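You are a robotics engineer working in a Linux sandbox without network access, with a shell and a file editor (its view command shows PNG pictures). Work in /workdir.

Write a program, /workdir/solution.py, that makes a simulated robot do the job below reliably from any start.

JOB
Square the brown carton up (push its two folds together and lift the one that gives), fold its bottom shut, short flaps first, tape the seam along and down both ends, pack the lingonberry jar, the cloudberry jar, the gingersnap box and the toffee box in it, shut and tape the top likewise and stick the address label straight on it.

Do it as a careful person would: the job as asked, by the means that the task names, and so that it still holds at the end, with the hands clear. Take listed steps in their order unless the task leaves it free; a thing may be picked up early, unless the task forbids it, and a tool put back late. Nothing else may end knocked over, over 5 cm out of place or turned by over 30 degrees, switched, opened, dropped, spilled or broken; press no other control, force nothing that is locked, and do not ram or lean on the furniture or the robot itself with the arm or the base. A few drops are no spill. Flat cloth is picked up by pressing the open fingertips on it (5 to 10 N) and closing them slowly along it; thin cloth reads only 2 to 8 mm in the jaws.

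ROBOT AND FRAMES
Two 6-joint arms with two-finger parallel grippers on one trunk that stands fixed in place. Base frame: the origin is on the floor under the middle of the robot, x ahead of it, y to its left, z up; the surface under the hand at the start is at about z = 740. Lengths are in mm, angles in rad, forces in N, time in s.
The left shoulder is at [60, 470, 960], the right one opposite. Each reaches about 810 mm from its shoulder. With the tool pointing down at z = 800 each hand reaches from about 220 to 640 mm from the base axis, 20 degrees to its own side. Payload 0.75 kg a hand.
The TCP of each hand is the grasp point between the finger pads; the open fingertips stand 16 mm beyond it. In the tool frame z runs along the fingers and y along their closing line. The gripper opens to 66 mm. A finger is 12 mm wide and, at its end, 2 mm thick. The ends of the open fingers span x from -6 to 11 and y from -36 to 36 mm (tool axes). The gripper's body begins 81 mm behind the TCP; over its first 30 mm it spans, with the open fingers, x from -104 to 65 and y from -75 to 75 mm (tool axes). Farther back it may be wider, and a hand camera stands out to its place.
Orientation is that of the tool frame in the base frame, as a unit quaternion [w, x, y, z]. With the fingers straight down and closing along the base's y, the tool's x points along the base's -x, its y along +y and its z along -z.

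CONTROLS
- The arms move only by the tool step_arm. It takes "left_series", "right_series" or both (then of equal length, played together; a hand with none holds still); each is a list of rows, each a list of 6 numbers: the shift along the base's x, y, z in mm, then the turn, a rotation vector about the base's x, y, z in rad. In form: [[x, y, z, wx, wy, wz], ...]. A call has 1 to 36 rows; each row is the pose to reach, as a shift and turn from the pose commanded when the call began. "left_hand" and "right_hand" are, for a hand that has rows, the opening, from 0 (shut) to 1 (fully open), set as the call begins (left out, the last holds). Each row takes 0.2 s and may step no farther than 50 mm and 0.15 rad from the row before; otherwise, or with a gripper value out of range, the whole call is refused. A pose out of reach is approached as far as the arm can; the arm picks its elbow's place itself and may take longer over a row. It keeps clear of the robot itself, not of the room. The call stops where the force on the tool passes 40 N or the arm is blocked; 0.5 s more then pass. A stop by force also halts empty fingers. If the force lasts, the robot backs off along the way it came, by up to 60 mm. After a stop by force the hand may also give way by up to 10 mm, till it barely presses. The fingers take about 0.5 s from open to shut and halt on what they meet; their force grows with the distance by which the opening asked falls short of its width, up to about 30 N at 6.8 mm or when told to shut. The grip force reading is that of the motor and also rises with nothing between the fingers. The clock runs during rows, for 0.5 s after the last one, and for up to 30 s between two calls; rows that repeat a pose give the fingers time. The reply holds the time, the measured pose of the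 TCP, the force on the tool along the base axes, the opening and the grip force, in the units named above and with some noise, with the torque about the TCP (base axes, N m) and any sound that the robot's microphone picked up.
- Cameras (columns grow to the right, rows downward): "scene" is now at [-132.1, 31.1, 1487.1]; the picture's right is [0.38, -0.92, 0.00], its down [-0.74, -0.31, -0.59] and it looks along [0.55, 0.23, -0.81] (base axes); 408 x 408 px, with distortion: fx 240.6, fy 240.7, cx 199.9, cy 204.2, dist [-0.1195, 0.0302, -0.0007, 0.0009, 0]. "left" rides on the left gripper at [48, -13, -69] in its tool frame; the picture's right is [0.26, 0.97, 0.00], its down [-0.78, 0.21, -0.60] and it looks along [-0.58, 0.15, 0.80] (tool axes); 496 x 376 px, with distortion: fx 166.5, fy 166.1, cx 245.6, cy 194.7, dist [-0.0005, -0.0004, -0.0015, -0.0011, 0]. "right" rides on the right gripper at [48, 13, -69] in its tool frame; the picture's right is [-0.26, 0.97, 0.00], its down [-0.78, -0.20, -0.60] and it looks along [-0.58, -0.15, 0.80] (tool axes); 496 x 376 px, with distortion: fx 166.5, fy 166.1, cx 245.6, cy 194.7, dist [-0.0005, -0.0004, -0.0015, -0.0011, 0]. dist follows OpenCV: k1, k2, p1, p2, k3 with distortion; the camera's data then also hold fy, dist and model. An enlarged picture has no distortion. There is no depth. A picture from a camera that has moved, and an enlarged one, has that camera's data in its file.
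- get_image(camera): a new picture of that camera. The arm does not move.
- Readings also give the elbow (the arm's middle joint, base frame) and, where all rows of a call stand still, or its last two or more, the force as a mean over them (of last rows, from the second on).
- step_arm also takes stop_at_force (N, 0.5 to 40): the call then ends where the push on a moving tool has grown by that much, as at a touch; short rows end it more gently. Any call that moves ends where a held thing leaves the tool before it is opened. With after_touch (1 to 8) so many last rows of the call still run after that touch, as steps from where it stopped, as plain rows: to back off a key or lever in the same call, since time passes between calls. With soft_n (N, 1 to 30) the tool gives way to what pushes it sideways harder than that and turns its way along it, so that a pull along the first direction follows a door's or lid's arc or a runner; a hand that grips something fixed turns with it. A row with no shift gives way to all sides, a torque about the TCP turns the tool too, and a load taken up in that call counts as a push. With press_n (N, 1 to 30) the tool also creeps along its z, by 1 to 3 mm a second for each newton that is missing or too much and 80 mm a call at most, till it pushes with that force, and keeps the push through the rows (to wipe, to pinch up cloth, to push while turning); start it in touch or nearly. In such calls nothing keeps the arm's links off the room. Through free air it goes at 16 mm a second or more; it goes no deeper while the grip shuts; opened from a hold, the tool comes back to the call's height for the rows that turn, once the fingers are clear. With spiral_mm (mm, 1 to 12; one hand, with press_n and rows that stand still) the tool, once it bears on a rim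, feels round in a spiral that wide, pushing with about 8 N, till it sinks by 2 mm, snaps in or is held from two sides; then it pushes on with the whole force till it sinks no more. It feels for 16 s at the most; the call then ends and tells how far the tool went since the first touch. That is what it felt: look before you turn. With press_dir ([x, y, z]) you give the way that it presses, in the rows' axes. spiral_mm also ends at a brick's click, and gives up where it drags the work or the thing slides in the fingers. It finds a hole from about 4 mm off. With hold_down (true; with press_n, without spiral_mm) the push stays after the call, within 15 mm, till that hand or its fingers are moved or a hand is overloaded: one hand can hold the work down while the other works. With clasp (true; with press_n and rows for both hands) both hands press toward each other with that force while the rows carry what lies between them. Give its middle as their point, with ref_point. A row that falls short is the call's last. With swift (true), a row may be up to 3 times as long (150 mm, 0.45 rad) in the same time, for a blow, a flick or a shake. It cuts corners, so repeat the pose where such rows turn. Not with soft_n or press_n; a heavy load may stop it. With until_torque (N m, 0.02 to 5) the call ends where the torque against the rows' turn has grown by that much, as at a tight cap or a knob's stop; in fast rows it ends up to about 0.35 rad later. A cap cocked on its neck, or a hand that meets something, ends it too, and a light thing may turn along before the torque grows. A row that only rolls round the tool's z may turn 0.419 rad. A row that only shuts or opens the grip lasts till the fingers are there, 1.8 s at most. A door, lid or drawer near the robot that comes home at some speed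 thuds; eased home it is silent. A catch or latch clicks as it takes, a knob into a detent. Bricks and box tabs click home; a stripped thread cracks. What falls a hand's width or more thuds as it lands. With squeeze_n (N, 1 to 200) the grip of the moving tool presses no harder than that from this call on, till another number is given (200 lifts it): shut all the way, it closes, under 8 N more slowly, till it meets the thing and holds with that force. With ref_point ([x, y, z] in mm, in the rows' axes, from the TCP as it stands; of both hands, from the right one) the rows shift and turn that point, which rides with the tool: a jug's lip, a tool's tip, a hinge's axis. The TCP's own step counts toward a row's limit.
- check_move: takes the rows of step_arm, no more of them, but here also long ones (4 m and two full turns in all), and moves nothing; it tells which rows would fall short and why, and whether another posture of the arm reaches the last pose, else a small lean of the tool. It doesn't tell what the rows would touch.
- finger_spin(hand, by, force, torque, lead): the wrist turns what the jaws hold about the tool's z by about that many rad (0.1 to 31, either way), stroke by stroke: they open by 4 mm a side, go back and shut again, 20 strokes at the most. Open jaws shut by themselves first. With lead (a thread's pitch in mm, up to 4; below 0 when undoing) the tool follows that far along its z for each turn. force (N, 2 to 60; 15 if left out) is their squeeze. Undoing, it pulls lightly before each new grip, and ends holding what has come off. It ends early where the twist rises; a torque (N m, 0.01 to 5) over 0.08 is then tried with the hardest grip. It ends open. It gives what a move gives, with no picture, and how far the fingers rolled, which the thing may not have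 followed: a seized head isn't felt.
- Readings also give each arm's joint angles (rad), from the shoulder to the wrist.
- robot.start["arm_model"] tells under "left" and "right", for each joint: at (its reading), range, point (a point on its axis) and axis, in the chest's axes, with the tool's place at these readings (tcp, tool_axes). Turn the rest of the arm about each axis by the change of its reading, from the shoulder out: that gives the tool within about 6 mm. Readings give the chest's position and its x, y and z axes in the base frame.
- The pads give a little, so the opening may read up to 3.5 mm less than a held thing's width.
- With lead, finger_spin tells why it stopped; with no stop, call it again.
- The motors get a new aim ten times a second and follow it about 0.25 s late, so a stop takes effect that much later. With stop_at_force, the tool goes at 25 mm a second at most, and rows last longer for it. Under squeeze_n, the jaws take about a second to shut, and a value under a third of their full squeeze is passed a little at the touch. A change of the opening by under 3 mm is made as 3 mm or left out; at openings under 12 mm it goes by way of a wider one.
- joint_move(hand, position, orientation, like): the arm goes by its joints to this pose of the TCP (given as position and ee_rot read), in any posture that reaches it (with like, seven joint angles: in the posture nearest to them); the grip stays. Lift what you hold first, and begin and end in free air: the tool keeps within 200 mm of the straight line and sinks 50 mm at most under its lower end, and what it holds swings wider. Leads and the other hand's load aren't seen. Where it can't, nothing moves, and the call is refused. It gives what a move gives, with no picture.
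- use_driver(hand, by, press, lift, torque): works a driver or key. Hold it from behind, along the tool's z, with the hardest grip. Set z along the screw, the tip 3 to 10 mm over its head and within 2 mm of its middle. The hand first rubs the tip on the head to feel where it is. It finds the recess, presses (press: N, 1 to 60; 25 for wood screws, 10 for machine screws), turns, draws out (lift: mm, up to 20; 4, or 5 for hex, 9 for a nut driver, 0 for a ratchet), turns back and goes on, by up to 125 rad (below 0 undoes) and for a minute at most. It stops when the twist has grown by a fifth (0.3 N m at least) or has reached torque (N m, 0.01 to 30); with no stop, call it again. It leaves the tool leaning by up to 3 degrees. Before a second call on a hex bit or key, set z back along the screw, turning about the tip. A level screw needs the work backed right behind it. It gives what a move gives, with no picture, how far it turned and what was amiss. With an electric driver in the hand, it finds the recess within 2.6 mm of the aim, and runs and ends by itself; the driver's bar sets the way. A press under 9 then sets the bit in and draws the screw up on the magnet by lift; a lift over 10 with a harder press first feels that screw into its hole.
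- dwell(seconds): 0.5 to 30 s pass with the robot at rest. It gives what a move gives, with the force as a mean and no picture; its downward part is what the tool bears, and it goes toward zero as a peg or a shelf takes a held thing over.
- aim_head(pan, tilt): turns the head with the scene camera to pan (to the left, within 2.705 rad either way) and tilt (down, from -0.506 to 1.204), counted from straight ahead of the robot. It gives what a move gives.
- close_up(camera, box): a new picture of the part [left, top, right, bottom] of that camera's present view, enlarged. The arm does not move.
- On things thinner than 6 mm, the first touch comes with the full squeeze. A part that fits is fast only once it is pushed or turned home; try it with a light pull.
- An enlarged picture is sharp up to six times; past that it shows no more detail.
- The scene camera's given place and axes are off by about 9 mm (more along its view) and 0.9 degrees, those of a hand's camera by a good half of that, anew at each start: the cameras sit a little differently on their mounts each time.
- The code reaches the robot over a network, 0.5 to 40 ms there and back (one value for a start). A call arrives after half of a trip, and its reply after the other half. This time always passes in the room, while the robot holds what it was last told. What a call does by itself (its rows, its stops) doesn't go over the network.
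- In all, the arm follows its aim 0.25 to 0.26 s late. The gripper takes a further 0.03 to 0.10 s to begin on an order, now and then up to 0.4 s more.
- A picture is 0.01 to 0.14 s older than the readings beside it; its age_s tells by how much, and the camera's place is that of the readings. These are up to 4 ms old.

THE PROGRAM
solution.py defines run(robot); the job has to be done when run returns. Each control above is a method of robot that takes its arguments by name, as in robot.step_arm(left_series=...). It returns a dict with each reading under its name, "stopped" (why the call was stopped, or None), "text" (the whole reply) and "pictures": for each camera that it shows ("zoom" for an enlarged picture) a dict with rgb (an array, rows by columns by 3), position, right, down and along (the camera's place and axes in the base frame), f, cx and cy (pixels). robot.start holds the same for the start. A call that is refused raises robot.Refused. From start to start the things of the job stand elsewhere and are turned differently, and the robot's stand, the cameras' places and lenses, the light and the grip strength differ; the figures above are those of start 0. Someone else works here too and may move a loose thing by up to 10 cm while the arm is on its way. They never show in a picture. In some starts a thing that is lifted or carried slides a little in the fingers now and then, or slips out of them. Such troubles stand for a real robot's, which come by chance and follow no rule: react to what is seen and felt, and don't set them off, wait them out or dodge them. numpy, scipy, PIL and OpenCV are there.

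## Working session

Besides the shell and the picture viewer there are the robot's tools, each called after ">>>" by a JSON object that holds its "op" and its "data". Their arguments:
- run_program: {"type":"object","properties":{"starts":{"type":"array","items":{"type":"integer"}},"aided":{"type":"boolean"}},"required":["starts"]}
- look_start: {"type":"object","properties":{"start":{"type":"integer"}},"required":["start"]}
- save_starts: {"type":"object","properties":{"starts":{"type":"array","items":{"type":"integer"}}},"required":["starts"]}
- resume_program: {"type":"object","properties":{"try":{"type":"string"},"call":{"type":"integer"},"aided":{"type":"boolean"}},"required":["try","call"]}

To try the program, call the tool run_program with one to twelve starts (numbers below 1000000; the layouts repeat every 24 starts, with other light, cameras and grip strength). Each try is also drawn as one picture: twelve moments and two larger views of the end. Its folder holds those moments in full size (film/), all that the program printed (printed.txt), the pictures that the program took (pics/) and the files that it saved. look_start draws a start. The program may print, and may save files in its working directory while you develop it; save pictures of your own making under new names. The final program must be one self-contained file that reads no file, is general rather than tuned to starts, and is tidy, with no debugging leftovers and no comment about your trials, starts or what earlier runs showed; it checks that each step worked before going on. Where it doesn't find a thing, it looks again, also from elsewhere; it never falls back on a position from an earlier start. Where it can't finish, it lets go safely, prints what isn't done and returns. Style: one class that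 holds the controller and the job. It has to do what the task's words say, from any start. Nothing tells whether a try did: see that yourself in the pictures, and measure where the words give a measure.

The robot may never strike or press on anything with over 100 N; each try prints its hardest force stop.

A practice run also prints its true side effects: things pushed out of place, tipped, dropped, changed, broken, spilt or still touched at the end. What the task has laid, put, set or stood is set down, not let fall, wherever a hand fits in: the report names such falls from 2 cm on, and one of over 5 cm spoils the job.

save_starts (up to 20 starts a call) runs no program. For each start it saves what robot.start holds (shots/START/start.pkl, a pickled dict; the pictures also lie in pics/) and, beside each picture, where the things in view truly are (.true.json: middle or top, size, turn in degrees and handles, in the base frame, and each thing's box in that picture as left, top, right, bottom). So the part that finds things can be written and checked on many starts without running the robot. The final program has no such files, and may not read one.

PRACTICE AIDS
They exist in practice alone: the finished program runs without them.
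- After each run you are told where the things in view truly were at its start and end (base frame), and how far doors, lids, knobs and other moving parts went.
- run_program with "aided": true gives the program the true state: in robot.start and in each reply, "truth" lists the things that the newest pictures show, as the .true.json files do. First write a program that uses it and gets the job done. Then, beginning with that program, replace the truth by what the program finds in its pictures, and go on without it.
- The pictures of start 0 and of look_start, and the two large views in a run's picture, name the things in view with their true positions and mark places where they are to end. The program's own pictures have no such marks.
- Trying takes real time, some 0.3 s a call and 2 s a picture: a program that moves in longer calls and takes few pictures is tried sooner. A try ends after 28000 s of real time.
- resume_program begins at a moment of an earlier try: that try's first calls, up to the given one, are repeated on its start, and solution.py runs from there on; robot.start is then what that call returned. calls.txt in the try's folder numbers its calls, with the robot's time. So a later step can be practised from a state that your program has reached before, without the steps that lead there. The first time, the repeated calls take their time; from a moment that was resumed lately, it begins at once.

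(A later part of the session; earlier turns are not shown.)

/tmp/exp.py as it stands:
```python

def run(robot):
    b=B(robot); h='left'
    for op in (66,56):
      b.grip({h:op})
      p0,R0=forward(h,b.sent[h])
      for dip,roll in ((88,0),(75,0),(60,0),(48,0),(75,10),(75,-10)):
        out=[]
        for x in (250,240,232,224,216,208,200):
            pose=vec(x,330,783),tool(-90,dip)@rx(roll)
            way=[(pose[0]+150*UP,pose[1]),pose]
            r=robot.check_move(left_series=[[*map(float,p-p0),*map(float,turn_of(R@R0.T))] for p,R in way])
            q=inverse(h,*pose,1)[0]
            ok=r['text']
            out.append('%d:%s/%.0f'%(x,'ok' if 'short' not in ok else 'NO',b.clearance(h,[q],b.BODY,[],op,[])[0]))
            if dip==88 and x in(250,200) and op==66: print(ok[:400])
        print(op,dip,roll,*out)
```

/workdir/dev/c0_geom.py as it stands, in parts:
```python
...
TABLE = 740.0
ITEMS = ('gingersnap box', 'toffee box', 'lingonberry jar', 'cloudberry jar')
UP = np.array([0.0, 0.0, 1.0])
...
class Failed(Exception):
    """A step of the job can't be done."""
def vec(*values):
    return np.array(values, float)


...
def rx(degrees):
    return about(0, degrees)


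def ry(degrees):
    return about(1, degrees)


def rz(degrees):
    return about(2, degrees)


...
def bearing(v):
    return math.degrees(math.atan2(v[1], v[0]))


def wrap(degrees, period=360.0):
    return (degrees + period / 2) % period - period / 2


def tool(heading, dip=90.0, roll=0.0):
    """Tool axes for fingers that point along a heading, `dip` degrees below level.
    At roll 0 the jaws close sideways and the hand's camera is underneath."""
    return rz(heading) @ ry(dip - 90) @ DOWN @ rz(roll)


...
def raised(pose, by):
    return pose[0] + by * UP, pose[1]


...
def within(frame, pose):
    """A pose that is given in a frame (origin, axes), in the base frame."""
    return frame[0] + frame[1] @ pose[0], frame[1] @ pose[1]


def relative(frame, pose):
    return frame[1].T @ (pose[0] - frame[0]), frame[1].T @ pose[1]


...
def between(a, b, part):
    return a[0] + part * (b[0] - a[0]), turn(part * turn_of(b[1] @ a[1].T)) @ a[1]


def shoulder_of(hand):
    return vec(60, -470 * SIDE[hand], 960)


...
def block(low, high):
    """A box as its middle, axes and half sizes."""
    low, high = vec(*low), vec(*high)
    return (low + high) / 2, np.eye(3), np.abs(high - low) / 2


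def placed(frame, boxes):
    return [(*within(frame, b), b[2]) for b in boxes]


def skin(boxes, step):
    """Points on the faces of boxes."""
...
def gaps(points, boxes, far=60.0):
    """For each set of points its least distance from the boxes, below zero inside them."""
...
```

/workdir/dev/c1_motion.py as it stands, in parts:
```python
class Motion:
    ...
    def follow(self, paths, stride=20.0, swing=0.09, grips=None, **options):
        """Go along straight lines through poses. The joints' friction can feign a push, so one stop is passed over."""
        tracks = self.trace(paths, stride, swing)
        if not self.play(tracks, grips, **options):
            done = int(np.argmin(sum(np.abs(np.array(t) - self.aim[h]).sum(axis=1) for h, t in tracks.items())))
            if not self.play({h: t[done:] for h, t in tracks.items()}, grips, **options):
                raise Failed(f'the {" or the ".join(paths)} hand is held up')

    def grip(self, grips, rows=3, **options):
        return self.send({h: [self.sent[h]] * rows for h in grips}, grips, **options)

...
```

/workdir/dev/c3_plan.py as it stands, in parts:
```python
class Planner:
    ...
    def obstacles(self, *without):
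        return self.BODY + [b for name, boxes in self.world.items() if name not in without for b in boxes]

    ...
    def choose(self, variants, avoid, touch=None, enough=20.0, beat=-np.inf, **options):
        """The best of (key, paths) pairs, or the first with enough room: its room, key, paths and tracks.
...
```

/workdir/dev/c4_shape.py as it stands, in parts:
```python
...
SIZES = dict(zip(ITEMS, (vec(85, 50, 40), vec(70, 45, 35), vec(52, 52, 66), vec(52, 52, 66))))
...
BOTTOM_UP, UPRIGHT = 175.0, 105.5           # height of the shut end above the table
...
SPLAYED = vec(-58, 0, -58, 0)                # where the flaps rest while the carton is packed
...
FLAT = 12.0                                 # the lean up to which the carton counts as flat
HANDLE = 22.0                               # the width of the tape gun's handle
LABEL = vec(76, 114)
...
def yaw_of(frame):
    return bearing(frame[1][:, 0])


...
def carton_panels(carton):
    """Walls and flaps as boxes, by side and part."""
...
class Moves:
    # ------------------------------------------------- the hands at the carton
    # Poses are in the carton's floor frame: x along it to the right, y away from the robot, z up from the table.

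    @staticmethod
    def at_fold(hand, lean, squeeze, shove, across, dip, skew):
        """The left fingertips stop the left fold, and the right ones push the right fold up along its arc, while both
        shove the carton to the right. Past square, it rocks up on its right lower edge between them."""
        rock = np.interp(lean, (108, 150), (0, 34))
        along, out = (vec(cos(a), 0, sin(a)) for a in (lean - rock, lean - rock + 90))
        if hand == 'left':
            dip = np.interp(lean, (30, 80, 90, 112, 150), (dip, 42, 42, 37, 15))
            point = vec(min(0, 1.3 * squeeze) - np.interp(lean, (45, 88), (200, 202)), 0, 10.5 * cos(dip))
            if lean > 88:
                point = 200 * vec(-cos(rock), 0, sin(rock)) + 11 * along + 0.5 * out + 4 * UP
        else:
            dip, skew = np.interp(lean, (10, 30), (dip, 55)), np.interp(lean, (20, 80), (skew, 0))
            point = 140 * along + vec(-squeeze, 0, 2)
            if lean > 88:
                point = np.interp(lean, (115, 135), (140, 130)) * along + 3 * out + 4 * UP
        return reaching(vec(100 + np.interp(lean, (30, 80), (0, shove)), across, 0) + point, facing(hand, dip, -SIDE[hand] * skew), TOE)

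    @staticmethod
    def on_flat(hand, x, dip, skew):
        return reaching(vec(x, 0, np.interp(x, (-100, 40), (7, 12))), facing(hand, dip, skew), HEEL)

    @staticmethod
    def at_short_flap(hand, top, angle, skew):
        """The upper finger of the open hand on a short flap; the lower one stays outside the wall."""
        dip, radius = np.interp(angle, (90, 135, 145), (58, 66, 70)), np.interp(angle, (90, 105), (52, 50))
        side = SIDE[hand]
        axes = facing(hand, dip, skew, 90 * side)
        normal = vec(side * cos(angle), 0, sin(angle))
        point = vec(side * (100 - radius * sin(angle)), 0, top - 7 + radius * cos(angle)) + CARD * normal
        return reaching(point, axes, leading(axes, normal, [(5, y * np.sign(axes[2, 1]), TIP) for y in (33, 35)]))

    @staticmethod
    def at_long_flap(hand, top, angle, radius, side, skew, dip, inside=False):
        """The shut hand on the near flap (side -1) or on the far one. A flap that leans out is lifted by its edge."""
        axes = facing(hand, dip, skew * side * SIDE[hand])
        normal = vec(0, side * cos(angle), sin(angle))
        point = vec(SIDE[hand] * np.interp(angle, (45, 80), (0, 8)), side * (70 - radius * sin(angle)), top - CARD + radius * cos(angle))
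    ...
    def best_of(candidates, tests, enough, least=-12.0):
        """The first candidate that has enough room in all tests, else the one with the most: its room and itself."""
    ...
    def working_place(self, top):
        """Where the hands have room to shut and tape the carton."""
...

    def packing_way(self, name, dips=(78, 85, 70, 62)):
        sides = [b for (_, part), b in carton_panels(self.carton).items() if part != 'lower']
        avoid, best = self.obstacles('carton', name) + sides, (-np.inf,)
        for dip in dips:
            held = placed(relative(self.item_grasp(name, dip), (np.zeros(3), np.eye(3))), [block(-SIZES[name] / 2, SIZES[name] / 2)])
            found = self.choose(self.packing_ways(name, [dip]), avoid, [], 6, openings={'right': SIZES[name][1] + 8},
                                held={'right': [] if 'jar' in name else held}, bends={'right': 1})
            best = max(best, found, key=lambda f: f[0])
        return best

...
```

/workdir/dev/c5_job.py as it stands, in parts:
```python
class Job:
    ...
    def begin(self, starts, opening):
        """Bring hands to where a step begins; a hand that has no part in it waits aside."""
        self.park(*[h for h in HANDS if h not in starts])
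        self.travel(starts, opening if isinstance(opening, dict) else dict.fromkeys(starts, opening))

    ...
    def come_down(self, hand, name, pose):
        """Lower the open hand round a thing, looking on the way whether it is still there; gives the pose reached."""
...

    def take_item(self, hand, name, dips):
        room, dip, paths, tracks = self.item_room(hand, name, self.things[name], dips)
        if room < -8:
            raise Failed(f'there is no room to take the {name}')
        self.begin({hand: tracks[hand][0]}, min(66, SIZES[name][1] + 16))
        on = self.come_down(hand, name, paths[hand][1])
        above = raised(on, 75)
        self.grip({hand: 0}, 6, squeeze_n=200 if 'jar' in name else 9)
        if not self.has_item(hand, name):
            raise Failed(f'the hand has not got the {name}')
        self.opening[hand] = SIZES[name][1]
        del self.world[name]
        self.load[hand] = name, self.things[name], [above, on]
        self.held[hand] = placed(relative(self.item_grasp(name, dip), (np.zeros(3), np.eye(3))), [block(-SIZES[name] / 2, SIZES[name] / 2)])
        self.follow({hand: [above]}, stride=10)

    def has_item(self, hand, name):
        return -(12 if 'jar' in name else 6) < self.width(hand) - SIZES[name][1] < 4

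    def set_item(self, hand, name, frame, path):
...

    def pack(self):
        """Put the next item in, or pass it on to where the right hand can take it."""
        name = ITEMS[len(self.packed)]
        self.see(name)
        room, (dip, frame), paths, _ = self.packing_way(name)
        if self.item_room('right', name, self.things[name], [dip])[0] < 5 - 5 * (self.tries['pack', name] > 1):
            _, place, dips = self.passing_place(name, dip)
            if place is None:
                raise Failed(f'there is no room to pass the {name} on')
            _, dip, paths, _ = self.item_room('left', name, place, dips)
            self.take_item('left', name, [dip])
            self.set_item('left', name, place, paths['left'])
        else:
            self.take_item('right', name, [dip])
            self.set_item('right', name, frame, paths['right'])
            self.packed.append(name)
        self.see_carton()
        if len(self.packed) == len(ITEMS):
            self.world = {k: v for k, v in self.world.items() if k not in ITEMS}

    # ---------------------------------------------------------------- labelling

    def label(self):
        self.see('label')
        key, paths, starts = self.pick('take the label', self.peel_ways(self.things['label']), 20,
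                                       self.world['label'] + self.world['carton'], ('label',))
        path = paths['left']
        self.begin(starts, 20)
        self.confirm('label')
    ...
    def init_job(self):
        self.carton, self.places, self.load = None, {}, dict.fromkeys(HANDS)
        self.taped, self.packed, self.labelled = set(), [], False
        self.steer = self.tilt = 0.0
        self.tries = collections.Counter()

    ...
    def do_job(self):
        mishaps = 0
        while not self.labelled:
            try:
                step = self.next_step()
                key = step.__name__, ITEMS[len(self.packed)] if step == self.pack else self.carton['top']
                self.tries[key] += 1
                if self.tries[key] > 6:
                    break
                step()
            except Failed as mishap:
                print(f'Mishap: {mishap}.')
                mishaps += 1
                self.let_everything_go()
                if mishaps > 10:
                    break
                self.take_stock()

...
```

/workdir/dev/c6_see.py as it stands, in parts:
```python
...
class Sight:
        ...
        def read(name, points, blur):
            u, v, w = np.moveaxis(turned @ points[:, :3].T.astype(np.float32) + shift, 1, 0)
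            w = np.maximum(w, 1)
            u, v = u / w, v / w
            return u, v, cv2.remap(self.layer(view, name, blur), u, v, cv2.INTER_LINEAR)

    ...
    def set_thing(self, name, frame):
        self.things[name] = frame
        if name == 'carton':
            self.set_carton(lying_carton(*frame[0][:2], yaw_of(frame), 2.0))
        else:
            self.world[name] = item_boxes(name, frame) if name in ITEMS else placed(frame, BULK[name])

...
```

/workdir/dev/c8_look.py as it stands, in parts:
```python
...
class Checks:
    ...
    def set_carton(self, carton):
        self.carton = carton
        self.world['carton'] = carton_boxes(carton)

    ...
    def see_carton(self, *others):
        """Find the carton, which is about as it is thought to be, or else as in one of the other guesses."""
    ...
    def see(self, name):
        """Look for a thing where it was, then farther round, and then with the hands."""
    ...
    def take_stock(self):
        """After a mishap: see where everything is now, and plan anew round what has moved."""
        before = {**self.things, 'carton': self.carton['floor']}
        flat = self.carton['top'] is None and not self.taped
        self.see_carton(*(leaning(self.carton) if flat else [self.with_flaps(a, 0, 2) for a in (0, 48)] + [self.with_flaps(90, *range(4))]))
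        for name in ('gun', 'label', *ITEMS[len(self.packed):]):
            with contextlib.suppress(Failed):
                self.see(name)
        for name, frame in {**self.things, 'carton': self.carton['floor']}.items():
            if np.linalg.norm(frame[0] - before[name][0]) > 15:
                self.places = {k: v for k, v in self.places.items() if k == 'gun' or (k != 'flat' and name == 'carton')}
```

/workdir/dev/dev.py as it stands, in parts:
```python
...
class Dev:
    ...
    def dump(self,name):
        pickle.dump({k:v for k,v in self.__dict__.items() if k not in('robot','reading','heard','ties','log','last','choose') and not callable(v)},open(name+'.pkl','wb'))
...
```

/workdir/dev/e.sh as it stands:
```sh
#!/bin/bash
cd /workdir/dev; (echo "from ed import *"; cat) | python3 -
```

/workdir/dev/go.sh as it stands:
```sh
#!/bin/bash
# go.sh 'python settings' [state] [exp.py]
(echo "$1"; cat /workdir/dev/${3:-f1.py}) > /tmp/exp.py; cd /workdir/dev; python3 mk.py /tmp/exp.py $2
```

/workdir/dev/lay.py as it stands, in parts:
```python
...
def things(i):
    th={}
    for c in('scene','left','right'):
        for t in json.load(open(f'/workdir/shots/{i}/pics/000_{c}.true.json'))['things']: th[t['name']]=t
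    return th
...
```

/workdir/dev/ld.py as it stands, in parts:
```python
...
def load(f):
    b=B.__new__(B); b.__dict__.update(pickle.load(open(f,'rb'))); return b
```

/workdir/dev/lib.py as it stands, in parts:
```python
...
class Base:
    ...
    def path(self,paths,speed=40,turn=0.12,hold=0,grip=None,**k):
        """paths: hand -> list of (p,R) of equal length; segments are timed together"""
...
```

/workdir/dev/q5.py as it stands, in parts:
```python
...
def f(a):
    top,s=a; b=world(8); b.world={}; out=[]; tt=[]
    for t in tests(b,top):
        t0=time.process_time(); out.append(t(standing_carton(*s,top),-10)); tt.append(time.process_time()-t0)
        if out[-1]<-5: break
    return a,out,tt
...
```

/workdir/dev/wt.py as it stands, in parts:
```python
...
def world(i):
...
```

```bash
cd /workdir/dev; ./e.sh <<'EOF'
between('c4_shape.py','    @staticmethod\n    def item_grasp','    @staticmethod\n    def label_grasp','''    @staticmethod
    def item_grasp(name, dip):
        """The tool's pose in an item's frame."""
        return vec(0, 0, SIZES[name][2] / 2 - (12 if 'jar' in name else 7)), tool(0, dip)

    def item_ways(self, hand, name, frame, dips, rolls):
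        """Down onto an item, or onto its place, from above. A box may be taken with the hand rolled to one side."""
        toward = bearing(frame[0] - shoulder_of(hand))
        yaws = toward + np.arange(0, 360, 30) if 'jar' in name else yaw_of(frame) + vec(0, 180)
        for roll, dip in itertools.product((0,) if 'jar' in name else rolls, dips):
            for yaw in sorted(yaws, key=lambda a: abs(wrap(a - toward))):
                position, axes = within((frame[0], rz(yaw)), self.item_grasp(name, dip))
                pose = position, rz(yaw) @ rx(roll) @ rz(-yaw) @ axes
                yield dip, {hand: [raised(pose, 75), pose]}

    def packing_ways(self, name, dip):
        """The jars go in the middle, and the boxes at the ends, where the hand has to lean inward with them."""
        half, end = SIZES[name] / 2, 1 - 2 * (len(self.packed) % 2)
        for heading in (90, -90):
            if 'jar' in name:
                frames = [(vec(0, y * end, 5 + half[2]), rz(heading)) for y in (32, 30)]
            else:
                frames = [within((vec(x * end, y * np.sign(heading), 8), ry(-lean * end)), (vec(end * half[1], 0, half[2]), rz(heading)))
                          for x, lean in ((42, 22), (39, 22), (41, 26), (38, 18)) for y in (60 - half[0], 50 - half[0])]
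            for frame in frames:
                frame = within(self.carton['floor'], frame)
                pose = within(frame, self.item_grasp(name, dip))
                yield frame, {'right': [raised(pose, 185), raised(pose, 60), pose]}

''')
s=open('c4_shape.py').read(); k=s.index('    def packing_way(self')
open('c4_shape.py','w').write(s[:k]+'''    def item_in_hand(self, name, dip):
        return placed(relative(self.item_grasp(name, dip), (np.zeros(3), np.eye(3))), [block(-SIZES[name] / 2, SIZES[name] / 2)])

    def ways_in(self, name):
        """For each dip of the right hand that leaves it about the most room in the carton: the item's place and the path."""
        sides = [b for (_, part), b in carton_panels(self.carton).items() if part != 'lower']
        found = {dip: self.choose(self.packing_ways(name, dip), self.obstacles('carton', name) + sides, [], 6, bends={'right': 1},
                                  openings={'right': SIZES[name][1] + 8}, held={'right': [] if 'jar' in name else self.item_in_hand(name, dip)})
                 for dip in (78, 85, 70, 62)}
        least = min(4, max(f[0] for f in found.values()) - 1)
        return {dip: (f[1], f[2]['right']) for dip, f in found.items() if f[0] >= least}

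    def item_room(self, hand, name, frame, dips, beat=-np.inf, rolls=(0,)):
        return self.choose(self.item_ways(hand, name, frame, dips, rolls), self.obstacles(name), [], 6, beat,
                           openings={hand: SIZES[name][1] + GAPE}, bends={hand: 1})

    def free_places(self, name, spots, apart):
        """The item's frames at those spots where it stands firmly, on the table or on the board, and apart from other things."""
        half, others = SIZES[name] / 2, self.obstacles(name, 'board')
        for (x, y), yaw in itertools.product(spots, (0,) if 'jar' in name else (-90, -65, -115, -40)):
            points = vec(x, y, TABLE + 4) + skin([block(-half * (1, 1, 0), half * (1, 1, 0))], 30) @ rz(yaw).T
            beside = gaps(points[:, None], self.world['board']).min() > 10
            if beside or gaps((points[:, None] + vec(x, y, TABLE + 4)) / 2, self.world['board']).max() < -3.9:
                if gaps((points + 15 * UP)[None], others)[0] > apart:
                    yield vec(x, y, TABLE + 8 * (not beside) + half[2]), rz(yaw)

    def passing_place(self, name, left, right):
        """Where the left hand can set an item down for the right hand to take it, each at one of its dips."""
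        spots = sorted(itertools.product(range(240, 481, 15), range(-210, 151, 15)), key=lambda p: math.hypot(p[0] - 300, p[1]))
        return self.best_of(self.free_places(name, spots, 18), [lambda f, b: self.item_room('right', name, f, right, b)[0],
                                                                lambda f, b: self.item_room('left', name, f, left, b)[0]], 6)

    def spare_place(self, name, dips):
        """Where the left hand can set an item down out of everything's way."""
        start = self.things[name][0]
        spots = sorted(itertools.product(range(270, 511, 20), range(120, 601, 20)), key=lambda p: math.dist(p, start[:2]))
        return self.best_of(self.free_places(name, spots, 75), [lambda f, b: self.item_room('left', name, f, dips, b)[0]], 6)
''')
sub('c4_shape.py',"HANDLE = 22.0 ","GAPE = 12.0                                 # how much wider than an item the hand opens\nHANDLE = 22.0 ")
between('c5_job.py','    def take_item','    def has_item','''    def take_item(self, hand, name, dips):
        """Lift an item; gives the dip at which the hand holds it."""
        room, dip, paths, tracks = self.item_room(hand, name, self.things[name], dips, rolls=ROLLS)
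        if room < -8:
            raise Failed(f'there is no room to take the {name}')
        self.begin({hand: tracks[hand][0]}, SIZES[name][1] + GAPE)
        on = self.come_down(hand, name, paths[hand][1])
        above = raised(on, 75)
        self.grip({hand: 0}, 6, squeeze_n=200 if 'jar' in name else 9)
        if not self.has_item(hand, name):
            raise Failed(f'the hand has not got the {name}')
        self.opening[hand] = SIZES[name][1]
        del self.world[name]
        self.load[hand] = name, self.things[name], [above, on]
        self.held[hand] = self.item_in_hand(name, dip)
        self.follow({hand: [above]}, stride=10)
        return dip

''')
between('c5_job.py','    def pack(self)','    # ---------------------------------------------------------------- labelling','''    def left_dips(self, name):
        """The most room that the left hand has to take an item, and the dips that leave it enough."""
        rooms = {dip: self.item_room('left', name, self.things[name], [dip], rolls=ROLLS)[0] for dip in (75, 60, 48, 88)}
        return max(rooms.values()), [dip for dip, room in rooms.items() if room >= min(3, max(rooms.values()) - 1)]

    def shift_item(self, name, place, dips):
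        if place is None:
            raise Failed(f'there is no room to set the {name} down')
        _, dip, paths, _ = self.item_room('left', name, place, dips)
        self.take_item('left', name, [dip])
        self.set_item('left', name, place, paths['left'])

    def unpacked(self):
        """The items that are still to go in: the boxes first, and from right to left."""
        return sorted(set(ITEMS) - set(self.packed), key=lambda name: ('jar' in name, self.things[name][0][1]))

    def pack(self):
        """Put the next item in, or pass it on to where the right hand can take it, or set a jar aside that hems it in."""
        name, *rest = self.unpacked()
        self.see(name)
        ways, frame = self.ways_in(name), self.things[name]
        right, (left, dips) = self.item_room('right', name, frame, ways, rolls=ROLLS)[0], self.left_dips(name)
        jars = [jar for jar in rest if 'jar' in jar and np.linalg.norm(self.things[jar][0] - frame[0]) < 110]
        if right >= 3 - 4 * (self.tries['pack', name] - 1):
            self.set_item('right', name, *ways[self.take_item('right', name, ways)])
            self.packed.append(name)
        elif max(left, right) < 0 and jars:
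            self.see(jars[0])
            dips = self.left_dips(jars[0])[1]
            self.shift_item(jars[0], self.spare_place(jars[0], dips)[1], dips)
        else:
            self.shift_item(name, self.passing_place(name, dips, ways)[1], dips)
        self.see_carton()
        if len(self.packed) == len(ITEMS):
            self.world = {k: v for k, v in self.world.items() if k not in ITEMS}

''')
sub('c5_job.py',"ITEMS[len(self.packed)] if step","self.unpacked()[0] if step")
sub('c8_look.py',"*ITEMS[len(self.packed):]","*self.unpacked()")
sub('c4_shape.py',"GAPE = 12.0 ","ROLLS = (0, 9, -9, 18, -18, 25, -25)         # how far the hand may be rolled to take a box\nGAPE = 12.0 ")
EOF
cat > pk.py <<'EOF'
from wt import *
import os,time
for i in map(int,sys.argv[1:]):
    b=world(i); f='/tmp/wp%d.pkl'%i; b.init_job(); t0=time.time()
    if not os.path.exists(f): pickle.dump(b.working_place(UPRIGHT),open(f,'wb'))
    r,c=pickle.load(open(f,'rb')); b.set_carton({**c,'upper':SPLAYED})
    out=['%d'%i]
    b.see=b.see_carton=lambda *a:None
    def take(hand,name,dips):
        room,dip,paths,_=b.item_room(hand,name,b.things[name],dips,rolls=ROLLS)
        out.append('%s:%s %.0f/%d/r%.0f'%(hand[0].upper(),name[:1],room,dip,np.degrees(np.arcsin(paths[hand][1][1][2,1])))); return dip
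    def put(hand,name,frame,path):
        if hand=='left': out.append('->%s'%frame[0][:2].astype(int))
        else: out.append('in |')
        b.set_thing(name,(frame[0],rz(yaw_of(frame))))
    b.take_item,b.set_item=take,put
    try:
        while len(b.packed)<4:
            k='pack',b.unpacked()[0]; b.tries[k]+=1
            if b.tries[k]>4: out.append('STUCK'); break
            b.pack()
    except Failed as e: out.append('FAIL '+str(e))
    print(*out,'%.0fs'%(time.time()-t0),flush=True)
EOF
(python3 pk.py $(seq 0 11) > /tmp/a.txt 2>&1 & python3 pk.py $(seq 12 23) > /tmp/b.txt 2>&1; wait); cat /tmp/a.txt /tmp/b.txt
```

```text
0 FAIL there is no room to set the cloudberry jar down 0s
1 L:g 5/60/r0 ->[300  30] R:g 7/85/r0 in | L:t 9/88/r0 ->[255  30] R:t 8/78/r0 in | L:l 18/60/r0 ->[285  15] R:l 7/85/r0 in | L:c 14/60/r0 ->[285  15] R:c 7/85/r0 in | 2s
2 L:t 9/88/r0 ->[255  30] R:t 8/78/r0 in | L:g 7/60/r0 ->[300  30] R:g 7/85/r0 in | L:c 27/60/r0 ->[285  15] R:c 7/85/r0 in | L:l 35/60/r0 ->[285  15] R:l 7/85/r0 in | 2s
3 R:t 3/78/r-9 in | L:g 6/75/r0 ->[285  90] R:g 8/78/r0 in | L:c 14/60/r0 ->[285  15] R:c 7/85/r0 in | L:l 35/60/r0 ->[285  15] R:l 7/85/r0 in | 1s
4 L:t 9/88/r0 ->[255  30] R:t 8/78/r0 in | L:g 7/60/r0 ->[300  30] R:g 7/85/r0 in | L:c 29/60/r0 ->[285  15] R:c 7/85/r0 in | L:l 35/60/r0 ->[285  15] R:l 7/85/r0 in | 2s
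5 L:t 9/88/r0 ->[255  30] R:t 8/78/r0 in | L:g 7/60/r0 ->[300  30] R:g 7/85/r0 in | L:c 29/60/r0 ->[285  15] R:c 7/85/r0 in | L:l 35/60/r0 ->[285  15] R:l 7/85/r0 in | 2s
6 R:t 6/78/r0 in | L:g 8/88/r0 ->[300  60] R:g 8/78/r0 in | L:c 28/75/r0 ->[300  45] R:c 6/85/r0 in | L:l 36/75/r0 ->[300  45] R:l 6/85/r0 in | 1s
7 R:t 6/78/r0 in | L:g 6/75/r0 ->[255  15] R:g 7/78/r0 in | L:c 15/75/r0 ->[300   0] R:c 8/78/r0 in | L:l 36/75/r0 ->[300   0] R:l 8/78/r0 in | 1s
8 L:g 7/60/r0 ->[300  30] R:g 7/85/r0 in | L:t 10/88/r0 ->[255  30] R:t 8/78/r0 in | L:l 20/60/r0 ->[285  15] R:l 7/85/r0 in | L:c 35/60/r0 ->[285  15] R:c 7/85/r0 in | 2s
9 L:g 5/75/r0 ->[375  60] R:g -1/78/r0 in | L:t 6/75/r0 ->[240 -15] R:t -1/78/r0 in | R:l 10/78/r0 in | L:c 36/75/r0 ->[300  45] R:c 6/85/r0 in | 3s
10 R:t 6/78/r0 in | L:g 6/75/r0 ->[255  15] R:g 7/78/r0 in | R:c 5/85/r0 in | L:l 36/75/r0 ->[300  15] R:l 8/78/r0 in | 1s
11 FAIL there is no room to set the cloudberry jar down 0s
12 L:g 7/60/r0 ->[300  30] R:g 7/85/r0 in | L:t 10/88/r0 ->[255  30] R:t 8/78/r0 in | L:l 9/60/r0 ->[285  15] R:l 7/85/r0 in | L:c 14/60/r0 ->[285  15] R:c 7/85/r0 in | 2s
13 L:g 6/60/r0 ->[390   0] R:g 2/85/r9 in | L:t 6/75/r0 ->[375  60] R:t 4/78/r0 in | R:l 11/78/r0 in | R:c 10/70/r0 in | 3s
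14 L:t 9/88/r0 ->[255  30] R:t 8/78/r0 in | L:g 7/60/r0 ->[300  30] R:g 7/85/r0 in | L:c 24/60/r0 ->[285  15] R:c 7/85/r0 in | L:l 35/60/r0 ->[285  15] R:l 7/85/r0 in | 2s
15 R:t 5/78/r-9 in | L:g 10/75/r9 ->[300  75] R:g 11/78/r0 in | L:c 19/75/r0 ->[300  60] R:c 10/78/r0 in | L:l 36/75/r0 ->[300  60] R:l 10/78/r0 in | 1s
16 L:t 3/88/r9 ->[240   0] R:t 8/78/r0 in | L:g 5/88/r-9 ->[255  60] R:g 7/78/r0 in | R:c 9/78/r0 in | L:l 36/75/r0 ->[300   0] R:l 10/78/r0 in | 3s
17 L:t 4/88/r9 ->[255  60] R:t 5/78/r0 in | L:g 5/88/r9 ->[255  60] R:g 3/78/r0 in | L:c 7/75/r0 ->[300  60] R:c 10/78/r0 in | L:l 36/75/r0 ->[300  60] R:l 10/78/r0 in | 4s
18 L:t 10/88/r0 ->[255  30] R:t 8/78/r0 in | L:g 7/60/r0 ->[300  30] R:g 7/85/r0 in | L:c 28/60/r0 ->[285  15] R:c 7/85/r0 in | L:l 35/60/r0 ->[285  15] R:l 7/85/r0 in | 2s
19 L:t 3/88/r9 ->[255  30] R:t 8/78/r0 in | FAIL there is no room to set the lingonberry jar down 1s
20 R:t 5/78/r-9 in | L:g 8/88/r0 ->[255  15] R:g 7/85/r0 in | L:c 12/75/r0 ->[255  15] R:c 6/78/r0 in | L:l 12/75/r0 ->[255  15] R:l 6/78/r0 in | 1s
21 L:t 3/88/r9 ->[255  30] R:t 8/78/r0 in | L:g 7/60/r0 ->[270  30] R:g 10/85/r0 in | L:c 15/60/r0 ->[285  15] R:c 7/85/r0 in | L:l 26/60/r0 ->[285  15] R:l 7/85/r0 in | 2s
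22 R:t 5/78/r-9 in | L:g 7/75/r0 ->[285  90] R:g 8/78/r0 in | L:c 36/75/r0 ->[285  75] R:c 13/78/r0 in | L:l 36/75/r0 ->[285  75] R:l 13/78/r0 in | 2s
23 L:t 10/88/r0 ->[255  30] R:t 8/78/r0 in | L:g 7/60/r0 ->[300  30] R:g 7/85/r0 in | L:c 28/60/r0 ->[285  15] R:c 7/85/r0 in | L:l 35/60/r0 ->[285  15] R:l 7/85/r0 in | 2s
```

```bash
cd /workdir/dev; grep -n "def gaps" -A16 c0_geom.py
```

```text
217:def gaps(points, boxes, far=60.0):
218-    """For each set of points its least distance from the boxes, below zero inside them."""
219-    least = np.full(len(points), far)
220-    low, high = points.min(axis=1), points.max(axis=1)
221-    for middle, axes, half in boxes:
222-        extent = np.abs(axes) @ half + far
223-        near = ((low < middle + extent) & (high > middle - extent)).all(axis=1)
224-        if near.any():
225-            d = np.abs((points[near] - middle) @ axes) - half
226-            outside = np.maximum(d, 0)
227-            distance = np.sqrt(np.einsum('ijk,ijk->ij', outside, outside))
228-            distance += np.minimum(np.maximum(np.maximum(d[..., 0], d[..., 1]), d[..., 2]), 0)
229-            least[near] = np.minimum(least[near], distance.min(axis=1))
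230-    return least
231-
232-
233-def project(view, points):
```

```bash
cd /workdir/dev; ./e.sh <<'EOF'
sub('c4_shape.py',"gaps((points + 15 * UP)[None], others)[0] > apart","gaps((points + 15 * UP)[None], others, 100.0)[0] > apart")
between('c5_job.py','        ways, frame = self.ways_in(name)','        self.see_carton()\n        if len(self.packed)','''        ways, frame = self.ways_in(name), self.things[name]
        right = self.item_room('right', name, frame, ways, rolls=ROLLS)[0]
        if right < 3:
            left, dips = self.left_dips(name)
            room, place = self.passing_place(name, dips, ways)
            jars = [jar for jar in rest if 'jar' in jar and np.linalg.norm(self.things[jar][0] - frame[0]) < 110]
            if jars and max(right, min(left, room)) < 1:
                return self.set_aside(jars[0])
            if min(left, room) > right + 2 and self.tries['pack', name] < 4:
                return self.shift_item(name, place, dips)
        self.set_item('right', name, *ways[self.take_item('right', name, ways)])
        self.packed.append(name)
''')
sub('c5_job.py',"    def unpacked(self):",'''    def set_aside(self, name):
        self.see(name)
        dips = self.left_dips(name)[1]
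        self.shift_item(name, self.spare_place(name, dips)[1], dips)

    def unpacked(self):''')
EOF
(python3 pk.py 0 3 9 11 > /tmp/a.txt 2>&1 & python3 pk.py 13 16 17 19 > /tmp/b.txt 2>&1; wait); cat /tmp/a.txt /tmp/b.txt; cat mall.sh mshow.sh lq.sh
```

```text
0 L:c 24/75/r0 ->[290 200] L:t -1/88/r-18 ->[255  30] R:t 8/78/r0 in | L:g 1/88/r-9 ->[270  30] R:g 10/85/r0 in | L:c 6/60/r0 ->[285  15] R:c 7/85/r0 in | L:l 35/60/r0 ->[285  15] R:l 7/85/r0 in | 2s
3 R:t 3/78/r-9 in | L:g 6/75/r0 ->[285  90] R:g 8/78/r0 in | L:c 14/60/r0 ->[285  15] R:c 7/85/r0 in | L:l 35/60/r0 ->[285  15] R:l 7/85/r0 in | 1s
9 L:l 27/75/r0 ->[290 320] L:g 5/75/r0 ->[300  60] R:g 7/85/r0 in | L:t 6/75/r0 ->[300  60] R:t 7/78/r0 in | L:c 36/75/r0 ->[300  45] R:c 6/85/r0 in | L:l 17/75/r0 ->[300  45] R:l 6/85/r0 in | 2s
11 L:c 13/75/r0 ->[330 320] R:t 1/78/r18 in | L:l 23/75/r0 ->[470 320] L:g 4/88/r25 ->[300  60] R:g 7/85/r0 in | L:l 40/75/r0 ->[300  45] R:l 6/85/r0 in | L:c 25/75/r0 ->[300  45] R:c 6/85/r0 in | 3s
13 R:g 2/85/r9 in | L:t 6/75/r0 ->[375  60] R:t 4/78/r0 in | R:l 11/78/r0 in | R:c 10/70/r0 in | 2s
16 R:t 2/78/r-9 in | L:g 5/88/r-9 ->[255  60] R:g 7/78/r0 in | R:c 9/78/r0 in | L:l 36/75/r0 ->[300   0] R:l 10/78/r0 in | 2s
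17 R:t 2/78/r9 in | L:g 5/88/r9 ->[255  60] R:g 3/78/r0 in | L:c 7/75/r0 ->[300  60] R:c 10/78/r0 in | L:l 36/75/r0 ->[300  60] R:l 10/78/r0 in | 4s
19 L:t 3/88/r9 ->[255  30] R:t 8/78/r0 in | L:l 24/75/r0 ->[350 460] L:g 3/60/r18 ->[300  30] R:g 7/85/r0 in | L:c 35/60/r0 ->[285  15] R:c 7/85/r0 in | L:l 30/60/r0 ->[285  15] R:l 7/85/r0 in | 2s
#!/bin/bash
# mall.sh layouts...: mock on a snapshot
cp /workdir/solution.py /tmp/snap.py; mkdir -p /tmp/mall; cd /workdir/dev
for i in "$@"; do SOL=/tmp/snap.py OMP_NUM_THREADS=1 nice python3 mock.py $i v > /tmp/mall/$i.txt 2>&1; done
#!/bin/bash
for i in "$@"; do echo "$i: $(grep -v '^== .*cpu [0-9]*$\|^The carton is' /tmp/mall/$i.txt | cut -c1-110 | tr '\n' ';' | tr -s ' ' | cut -c1-${W:-420}) $(grep -c 'stand_up' /tmp/mall/$i.txt)x $(grep '^==' /tmp/mall/$i.txt | tail -1 | cut -d' ' -f5-6)"; done
#!/bin/bash
# lq.sh START [N]: the log without what went well
d=$(ls -d /workdir/runs/*_start$1 | tail -1); python3 - $d/log.txt <<'PY' | tail -${2:-40} | cut -c1-${W:-170}
import sys,re
for l in open(sys.argv[1]):
    l=l.rstrip()
    m=re.search(r'(carton 450|see15 \w+|confirm \w+|grasp) (0\.\d\d)',l)
    if m and float(m[2])>0.45 and 'tilt 9' not in l.replace('tilt 90','') and not re.search(r'turn -?[12]\d',l): continue
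    if re.search(r'^ties|^missing \[\]|dwell|REFUSED joint|heard: snap|^END|opened|set \w+ left.*tilt 0',l): continue
    if l.startswith('=='): print(l.split()[2][:9]+'@'+l.split()[1],end=' '); continue
    print(l)
PY
```

```bash
cd /workdir/dev; ./go.sh 'MISHAPS=3; SWIVEL=True'; python3 mock.py 0 v | tail -25 | cut -c1-150
```

```text
== 90 fold_long_flaps 159s cpu 20
== 103 tape 193s cpu 21
   pick take the tape gun 8 (12, 12)
   pick put the tape gun back 8 (12, 12)
== 165 roll_over 344s cpu 23
== 192 stand_up 393s cpu 30
   pick carry the carton 6 4
== 200 splay 416s cpu 31
== 206 pack 438s cpu 31
== 217 pack 457s cpu 32
== 229 pack 486s cpu 33
== 240 pack 517s cpu 33
== 252 pack 547s cpu 34
== 263 pack 575s cpu 34
== 274 pack 598s cpu 35
== 285 pack 627s cpu 35
== 296 pack 651s cpu 35
== 307 fold_short_flaps 680s cpu 36
== 315 fold_long_flaps 704s cpu 36
== 326 tape 741s cpu 36
   pick take the tape gun 8 (12, 12)
   pick put the tape gun back 8 (12, 12)
== 388 label 893s cpu 39
The carton is packed, taped and labelled.
 mock ok, 974 s
```

>>> {"op": "run_program", "data": {"starts": [120,124,127,129], "aided": true}}

```text
start 120: the program ran to its end; ended at 876 s after 500 calls; force stops 0; side effects: none; picture: runs/098_start120/film.png
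truly, at the start (base frame, mm): brown carton middle [310.0, -20.0, 742.0], turned -90.0 degrees; lingonberry jar middle [322.0, 435.0, 781.0], turned -98.0 degrees; brown carton inside top [265.0, -20.0, 813.0], turned -90.0 degrees; cloudberry jar middle [307.0, 326.0, 781.0], turned -98.0 degrees; gingersnap box middle [236.0, 447.0, 768.0], turned -98.0 degrees; toffee box middle [221.0, 338.0, 765.0], turned -98.0 degrees; address label middle [434.0, 280.0, 815.0], turned -90.0 degrees; yellow t-shirt middle [557.0, -569.0, 781.0], its own corners (two of the hem, then the upper outer ends) [[561.0, -633.0, 745.0], [561.0, -580.0, 745.0], [661.0, -548.0, 745.0], [482.0, -626.0, 745.0]], the middle of its top edge [569.0, -503.0, 746.0], 18% lying open; preserve board middle [273.0, 386.0, 744.0], turned -98.0 degrees; washing tub middle [570.0, -577.0, 775.0], turned 0.0 degrees; label feeder middle [460.0, 280.0, 777.0], turned -90.0 degrees; blue tape gun middle [330.0, -360.0, 769.0], turned 5.0 degrees; brown carton back top flap middle [396.0, -160.0, 751.0], turned to 0.0 degrees (shut 90.0, open 0.0); brown carton back wall middle [310.0, -160.0, 751.0], turned to 178.0 degrees (shut 90.0, open 0.0)
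truly, at the end (base frame, mm): brown carton middle [277.0, -131.0, 861.0], turned -85.0 degrees; lingonberry jar middle [322.0, 435.0, 781.0], turned -98.0 degrees; brown carton inside top [349.0, -125.0, 906.0], turned -85.0 degrees; cloudberry jar middle [307.0, 326.0, 781.0], turned -98.0 degrees; gingersnap box middle [236.0, 447.0, 768.0], turned -98.0 degrees; toffee box middle [221.0, 338.0, 765.0], turned -98.0 degrees; address label middle [434.0, 280.0, 815.0], turned -90.0 degrees; blue tape gun middle [322.0, -356.0, 769.0], turned 15.0 degrees; preserve board middle [273.0, 386.0, 744.0], turned -98.0 degrees; brown carton right wall middle [358.0, -228.0, 861.0], turned to 88.2 degrees (shut 90.0, open 0.0); brown carton right bottom flap middle [356.0, -193.0, 908.0], turned to 90.6 degrees (shut 90.0, open 0.0); yellow t-shirt middle [557.0, -569.0, 781.0], its own corners (two of the hem, then the upper outer ends) [[561.0, -633.0, 745.0], [561.0, -580.0, 745.0], [661.0, -548.0, 745.0], [482.0, -626.0, 745.0]], the middle of its top edge [569.0, -503.0, 746.0], 18% lying open; label feeder middle [460.0, 280.0, 777.0], turned -90.0 degrees; washing tub middle [570.0, -577.0, 775.0], turned 0.0 degrees; brown carton right top flap middle [358.0, -228.0, 779.0], turned to 1.0 degrees (shut 90.0, open 0.0); brown carton front bottom flap middle [313.0, -128.0, 912.0], turned to 90.2 degrees (shut 90.0, open 0.0)
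truly, parts that move: brown carton back top flap turns from 90 (shut) to 0 (open) degrees: 0 at the start, 0 to 3.4 on the way, 1.3 at the end; brown carton back wall turns from 90 (shut) to 0 (open) degrees: 178 at the start, 45 to 178 on the way, 91.8 at the end; brown carton back bottom flap turns from 90 (shut) to 0 (open) degrees: 0 at the start, -1.9 to 90.5 on the way, 90 at the end; brown carton right top flap turns from 90 (shut) to 0 (open) degrees: -0 at the start, -0 to 1.8 on the way, 1 at the end; brown carton right wall turns from 90 (shut) to 0 (open) degrees: 2 at the start, 2 to 91.6 on the way, 88.2 at the end; brown carton right bottom flap turns from 90 (shut) to 0 (open) degrees: -0 at the start, -1.7 to 157.3 on the way, 90.6 at the end; brown carton left wall turns from 90 (shut) to 0 (open) degrees: 2 at the start, 2 to 135.1 on the way, 88.2 at the end; brown carton left top flap turns from 90 (shut) to 0 (open) degrees: 0 at the start, 0 to 0.2 on the way, 0.1 at the end
END

start 124: the program ran to its end; ended at 718 s after 382 calls; force stops 0; side effects: none; picture: runs/098_start124/film.png
truly, at the start (base frame, mm): brown carton middle [468.0, 2.0, 742.0], turned -96.0 degrees; lingonberry jar middle [381.0, 371.0, 781.0], turned -86.0 degrees; brown carton inside top [423.0, 6.0, 813.0], turned -96.0 degrees; cloudberry jar middle [389.0, 261.0, 781.0], turned -86.0 degrees; gingersnap box middle [294.0, 364.0, 768.0], turned -86.0 degrees; toffee box middle [303.0, 255.0, 765.0], turned -86.0 degrees; address label middle [507.0, 249.0, 815.0], turned -78.0 degrees; brown carton left bottom flap middle [389.0, 41.0, 748.0], turned to 0.0 degrees (shut 90.0, open 0.0); brown carton front bottom flap middle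 [382.0, 11.0, 742.0], turned to 0.0 degrees (shut 90.0, open 0.0); brown carton back bottom flap middle [366.0, -128.0, 751.0], turned to 0.0 degrees (shut 90.0, open 0.0); brown carton left wall middle [471.0, 31.0, 748.0], turned to 2.0 degrees (shut 90.0, open 0.0); brown carton back wall middle [452.0, -138.0, 751.0], turned to 178.0 degrees (shut 90.0, open 0.0); brown carton left top flap middle [553.0, 22.0, 748.0], turned to 0.0 degrees (shut 90.0, open 0.0); brown carton front top flap middle [553.0, -8.0, 742.0], turned to 0.0 degrees (shut 90.0, open 0.0); brown carton back top flap middle [538.0, -147.0, 751.0], turned to 0.0 degrees (shut 90.0, open 0.0); preserve board middle [343.0, 313.0, 744.0], turned -86.0 degrees
truly, at the end (base frame, mm): brown carton middle [288.0, -152.0, 861.0], turned -76.0 degrees; lingonberry jar middle [381.0, 371.0, 781.0], turned -86.0 degrees; brown carton inside top [357.0, -135.0, 906.0], turned -76.0 degrees; cloudberry jar middle [389.0, 261.0, 781.0], turned -86.0 degrees; gingersnap box middle [294.0, 364.0, 768.0], turned -86.0 degrees; toffee box middle [303.0, 255.0, 765.0], turned -86.0 degrees; address label middle [507.0, 249.0, 815.0], turned -78.0 degrees; brown carton right wall middle [382.0, -237.0, 861.0], turned to 87.2 degrees (shut 90.0, open 0.0); brown carton right bottom flap middle [375.0, -202.0, 908.0], turned to 90.2 degrees (shut 90.0, open 0.0); blue tape gun middle [399.0, -354.0, 769.0], turned 12.0 degrees; preserve board middle [343.0, 313.0, 744.0], turned -86.0 degrees; brown carton front bottom flap middle [322.0, -143.0, 912.0], turned to 90.2 degrees (shut 90.0, open 0.0); brown carton right top flap middle [382.0, -237.0, 779.0], turned to 0.1 degrees (shut 90.0, open 0.0);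 brown carton back bottom flap middle [394.0, -133.0, 912.0], turned to 89.9 degrees (shut 90.0, open 0.0)
truly, parts that move: brown carton left bottom flap turns from 90 (shut) to 0 (open) degrees: 0 at the start, 0 to 155.3 on the way, 90.2 at the end; brown carton front bottom flap turns from 90 (shut) to 0 (open) degrees: 0 at the start, -2 to 90.4 on the way, 90.2 at the end; brown carton back bottom flap turns from 90 (shut) to 0 (open) degrees: 0 at the start, -1.5 to 90.4 on the way, 89.9 at the end; brown carton left wall turns from 90 (shut) to 0 (open) degrees: 2 at the start, 2 to 135 on the way, 87.2 at the end; brown carton back wall turns from 90 (shut) to 0 (open) degrees: 178 at the start, 45 to 178 on the way, 92.8 at the end; brown carton left top flap turns from 90 (shut) to 0 (open) degrees: 0 at the start, 0 to 0 on the way, -0 at the end; brown carton front top flap turns from 90 (shut) to 0 (open) degrees: 0 at the start, 0 to 1.7 on the way, 1.5 at the end; brown carton back top flap turns from 90 (shut) to 0 (open) degrees: 0 at the start, -0.2 to 1.8 on the way, 1.4 at the end
END

start 127: the program ran to its end; ended at 750 s after 399 calls; force stops 1, the hardest at 40 N; side effects: none; picture: runs/098_start127/film.png
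truly, at the start (base frame, mm): brown carton middle [352.0, -208.0, 742.0], turned -103.0 degrees; lingonberry jar middle [360.0, 133.0, 781.0], turned -94.0 degrees; brown carton inside top [309.0, -198.0, 813.0], turned -103.0 degrees; cloudberry jar middle [352.0, 23.0, 781.0], turned -94.0 degrees; gingersnap box middle [273.0, 139.0, 768.0], turned -94.0 degrees; toffee box middle [265.0, 29.0, 765.0], turned -94.0 degrees; address label middle [467.0, 62.0, 815.0], turned -88.0 degrees; preserve board middle [314.0, 81.0, 744.0], turned -94.0 degrees; label feeder middle [493.0, 63.0, 777.0], turned -88.0 degrees; brown carton left bottom flap middle [278.0, -161.0, 748.0], turned to 0.0 degrees (shut 90.0, open 0.0); brown carton left wall middle [359.0, -179.0, 748.0], turned to 2.0 degrees (shut 90.0, open 0.0); brown carton front bottom flap middle [268.0, -189.0, 742.0], turned to 0.0 degrees (shut 90.0, open 0.0); brown carton left top flap middle [439.0, -196.0, 748.0], turned to 0.0 degrees (shut 90.0, open 0.0); brown carton front top flap middle [437.0, -227.0, 742.0], turned to 0.0 degrees (shut 90.0, open 0.0); brown carton back bottom flap middle [238.0, -326.0, 751.0], turned to 0.0 degrees (shut 90.0, open 0.0); brown carton back wall middle [322.0, -344.0, 751.0], turned to 178.0 degrees (shut 90.0, open 0.0)
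truly, at the end (base frame, mm): brown carton middle [214.0, -253.0, 861.0], turned -67.0 degrees; lingonberry jar middle [360.0, 133.0, 781.0], turned -94.0 degrees; brown carton inside top [280.0, -225.0, 906.0], turned -67.0 degrees; cloudberry jar middle [352.0, 24.0, 781.0], turned -94.0 degrees; gingersnap box middle [273.0, 140.0, 768.0], turned -94.0 degrees; toffee box middle [265.0, 30.0, 765.0], turned -94.0 degrees; address label middle [467.0, 62.0, 815.0], turned -88.0 degrees; brown carton right bottom flap middle [308.0, -289.0, 908.0], turned to 90.4 degrees (shut 90.0, open 0.0); brown carton right wall middle [321.0, -322.0, 861.0], turned to 87.2 degrees (shut 90.0, open 0.0); brown carton front bottom flap middle [247.0, -239.0, 912.0], turned to 90.1 degrees (shut 90.0, open 0.0); blue tape gun middle [378.0, -582.0, 769.0], turned 9.0 degrees; brown carton back bottom flap middle [316.0, -217.0, 912.0], turned to 89.7 degrees (shut 90.0, open 0.0); brown carton right top flap middle [321.0, -322.0, 779.0], turned to 0.0 degrees (shut 90.0, open 0.0); brown carton back wall middle [349.0, -203.0, 861.0], turned to 92.8 degrees (shut 90.0, open 0.0); brown carton left bottom flap middle [255.0, -167.0, 908.0], turned to 89.7 degrees (shut 90.0, open 0.0); brown carton front top flap middle [215.0, -252.0, 775.0], turned to 1.3 degrees (shut 90.0, open 0.0)
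truly, parts that move: brown carton left bottom flap turns from 90 (shut) to 0 (open) degrees: 0 at the start, 0 to 149.1 on the way, 89.7 at the end; brown carton left wall turns from 90 (shut) to 0 (open) degrees: 2 at the start, 2 to 135.1 on the way, 87.2 at the end; brown carton front bottom flap turns from 90 (shut) to 0 (open) degrees: 0 at the start, -1.5 to 90.4 on the way, 90.1 at the end; brown carton left top flap turns from 90 (shut) to 0 (open) degrees: 0 at the start, -0.4 to 1.3 on the way, 1.1 at the end; brown carton front top flap turns from 90 (shut) to 0 (open) degrees: 0 at the start, -1.3 to 1.9 on the way, 1.3 at the end; brown carton back bottom flap turns from 90 (shut) to 0 (open) degrees: 0 at the start, -1.7 to 90.5 on the way, 89.7 at the end; brown carton back wall turns from 90 (shut) to 0 (open) degrees: 178 at the start, 45 to 178 on the way, 92.8 at the end; brown carton back top flap turns from 90 (shut) to 0 (open) degrees: 0 at the start, 0 to 3.3 on the way, 1.3 at the end
END

start 129: the program ran to its end; ended at 706 s after 387 calls; force stops 0; side effects: none; picture: runs/098_start129/film.png
truly, at the start (base frame, mm): brown carton middle [360.0, -170.0, 742.0], turned -90.0 degrees; lingonberry jar middle [289.0, 81.0, 781.0], turned 88.0 degrees; brown carton inside top [315.0, -170.0, 813.0], turned -90.0 degrees; cloudberry jar middle [293.0, 191.0, 781.0], turned 88.0 degrees; gingersnap box middle [376.0, 78.0, 768.0], turned 88.0 degrees; toffee box middle [380.0, 188.0, 765.0], turned 88.0 degrees; address label middle [484.0, 130.0, 815.0], turned -90.0 degrees; brown carton left wall middle [360.0, -140.0, 748.0], turned to 2.0 degrees (shut 90.0, open 0.0); brown carton left top flap middle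 [442.0, -140.0, 748.0], turned to 0.0 degrees (shut 90.0, open 0.0); brown carton front top flap middle [446.0, -170.0, 742.0], turned to 0.0 degrees (shut 90.0, open 0.0); preserve board middle [333.0, 135.0, 744.0], turned 88.0 degrees; brown carton left bottom flap middle [278.0, -140.0, 748.0], turned to 0.0 degrees (shut 90.0, open 0.0); brown carton front bottom flap middle [274.0, -170.0, 742.0], turned to 0.0 degrees (shut 90.0, open 0.0); brown carton back wall middle [360.0, -310.0, 751.0], turned to 178.0 degrees (shut 90.0, open 0.0); brown carton back top flap middle [446.0, -310.0, 751.0], turned to 0.0 degrees (shut 90.0, open 0.0); label feeder middle [510.0, 130.0, 777.0], turned -90.0 degrees
truly, at the end (base frame, mm): brown carton middle [254.0, -146.0, 861.0], turned -86.0 degrees; lingonberry jar middle [289.0, 81.0, 781.0], turned 88.0 degrees; brown carton inside top [325.0, -141.0, 906.0], turned -86.0 degrees; cloudberry jar middle [293.0, 191.0, 781.0], turned 88.0 degrees; gingersnap box middle [376.0, 78.0, 768.0], turned 88.0 degrees; toffee box middle [380.0, 188.0, 765.0], turned 88.0 degrees; address label middle [484.0, 130.0, 815.0], turned -90.0 degrees; blue tape gun middle [377.0, -508.0, 769.0], turned 5.0 degrees; brown carton right wall middle [332.0, -245.0, 861.0], turned to 88.3 degrees (shut 90.0, open 0.0); brown carton right bottom flap middle [331.0, -209.0, 906.0], turned to 93.1 degrees (shut 90.0, open 0.0); brown carton right top flap middle [332.0, -245.0, 779.0], turned to 0.1 degrees (shut 90.0, open 0.0); brown carton front bottom flap middle [289.0, -144.0, 912.0], turned to 90.2 degrees (shut 90.0, open 0.0); brown carton back bottom flap middle [361.0, -143.0, 912.0], turned to 90.0 degrees (shut 90.0, open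 0.0)
truly, parts that move: brown carton left wall turns from 90 (shut) to 0 (open) degrees: 2 at the start, 2 to 135.1 on the way, 88.3 at the end; brown carton left top flap turns from 90 (shut) to 0 (open) degrees: 0 at the start, 0 to 0.4 on the way, 0.2 at the end; brown carton front top flap turns from 90 (shut) to 0 (open) degrees: 0 at the start, -0.1 to 2.3 on the way, 1.4 at the end; brown carton left bottom flap turns from 90 (shut) to 0 (open) degrees: 0 at the start, 0 to 148.9 on the way, 89.9 at the end; brown carton front bottom flap turns from 90 (shut) to 0 (open) degrees: 0 at the start, -1.5 to 90.5 on the way, 90.2 at the end; brown carton back wall turns from 90 (shut) to 0 (open) degrees: 178 at the start, 45 to 178 on the way, 91.7 at the end; brown carton back top flap turns from 90 (shut) to 0 (open) degrees: 0 at the start, 0 to 2.8 on the way, 1.1 at the end; brown carton back bottom flap turns from 90 (shut) to 0 (open) degrees: 0 at the start, -1.5 to 90.6 on the way, 90 at the end
END
```

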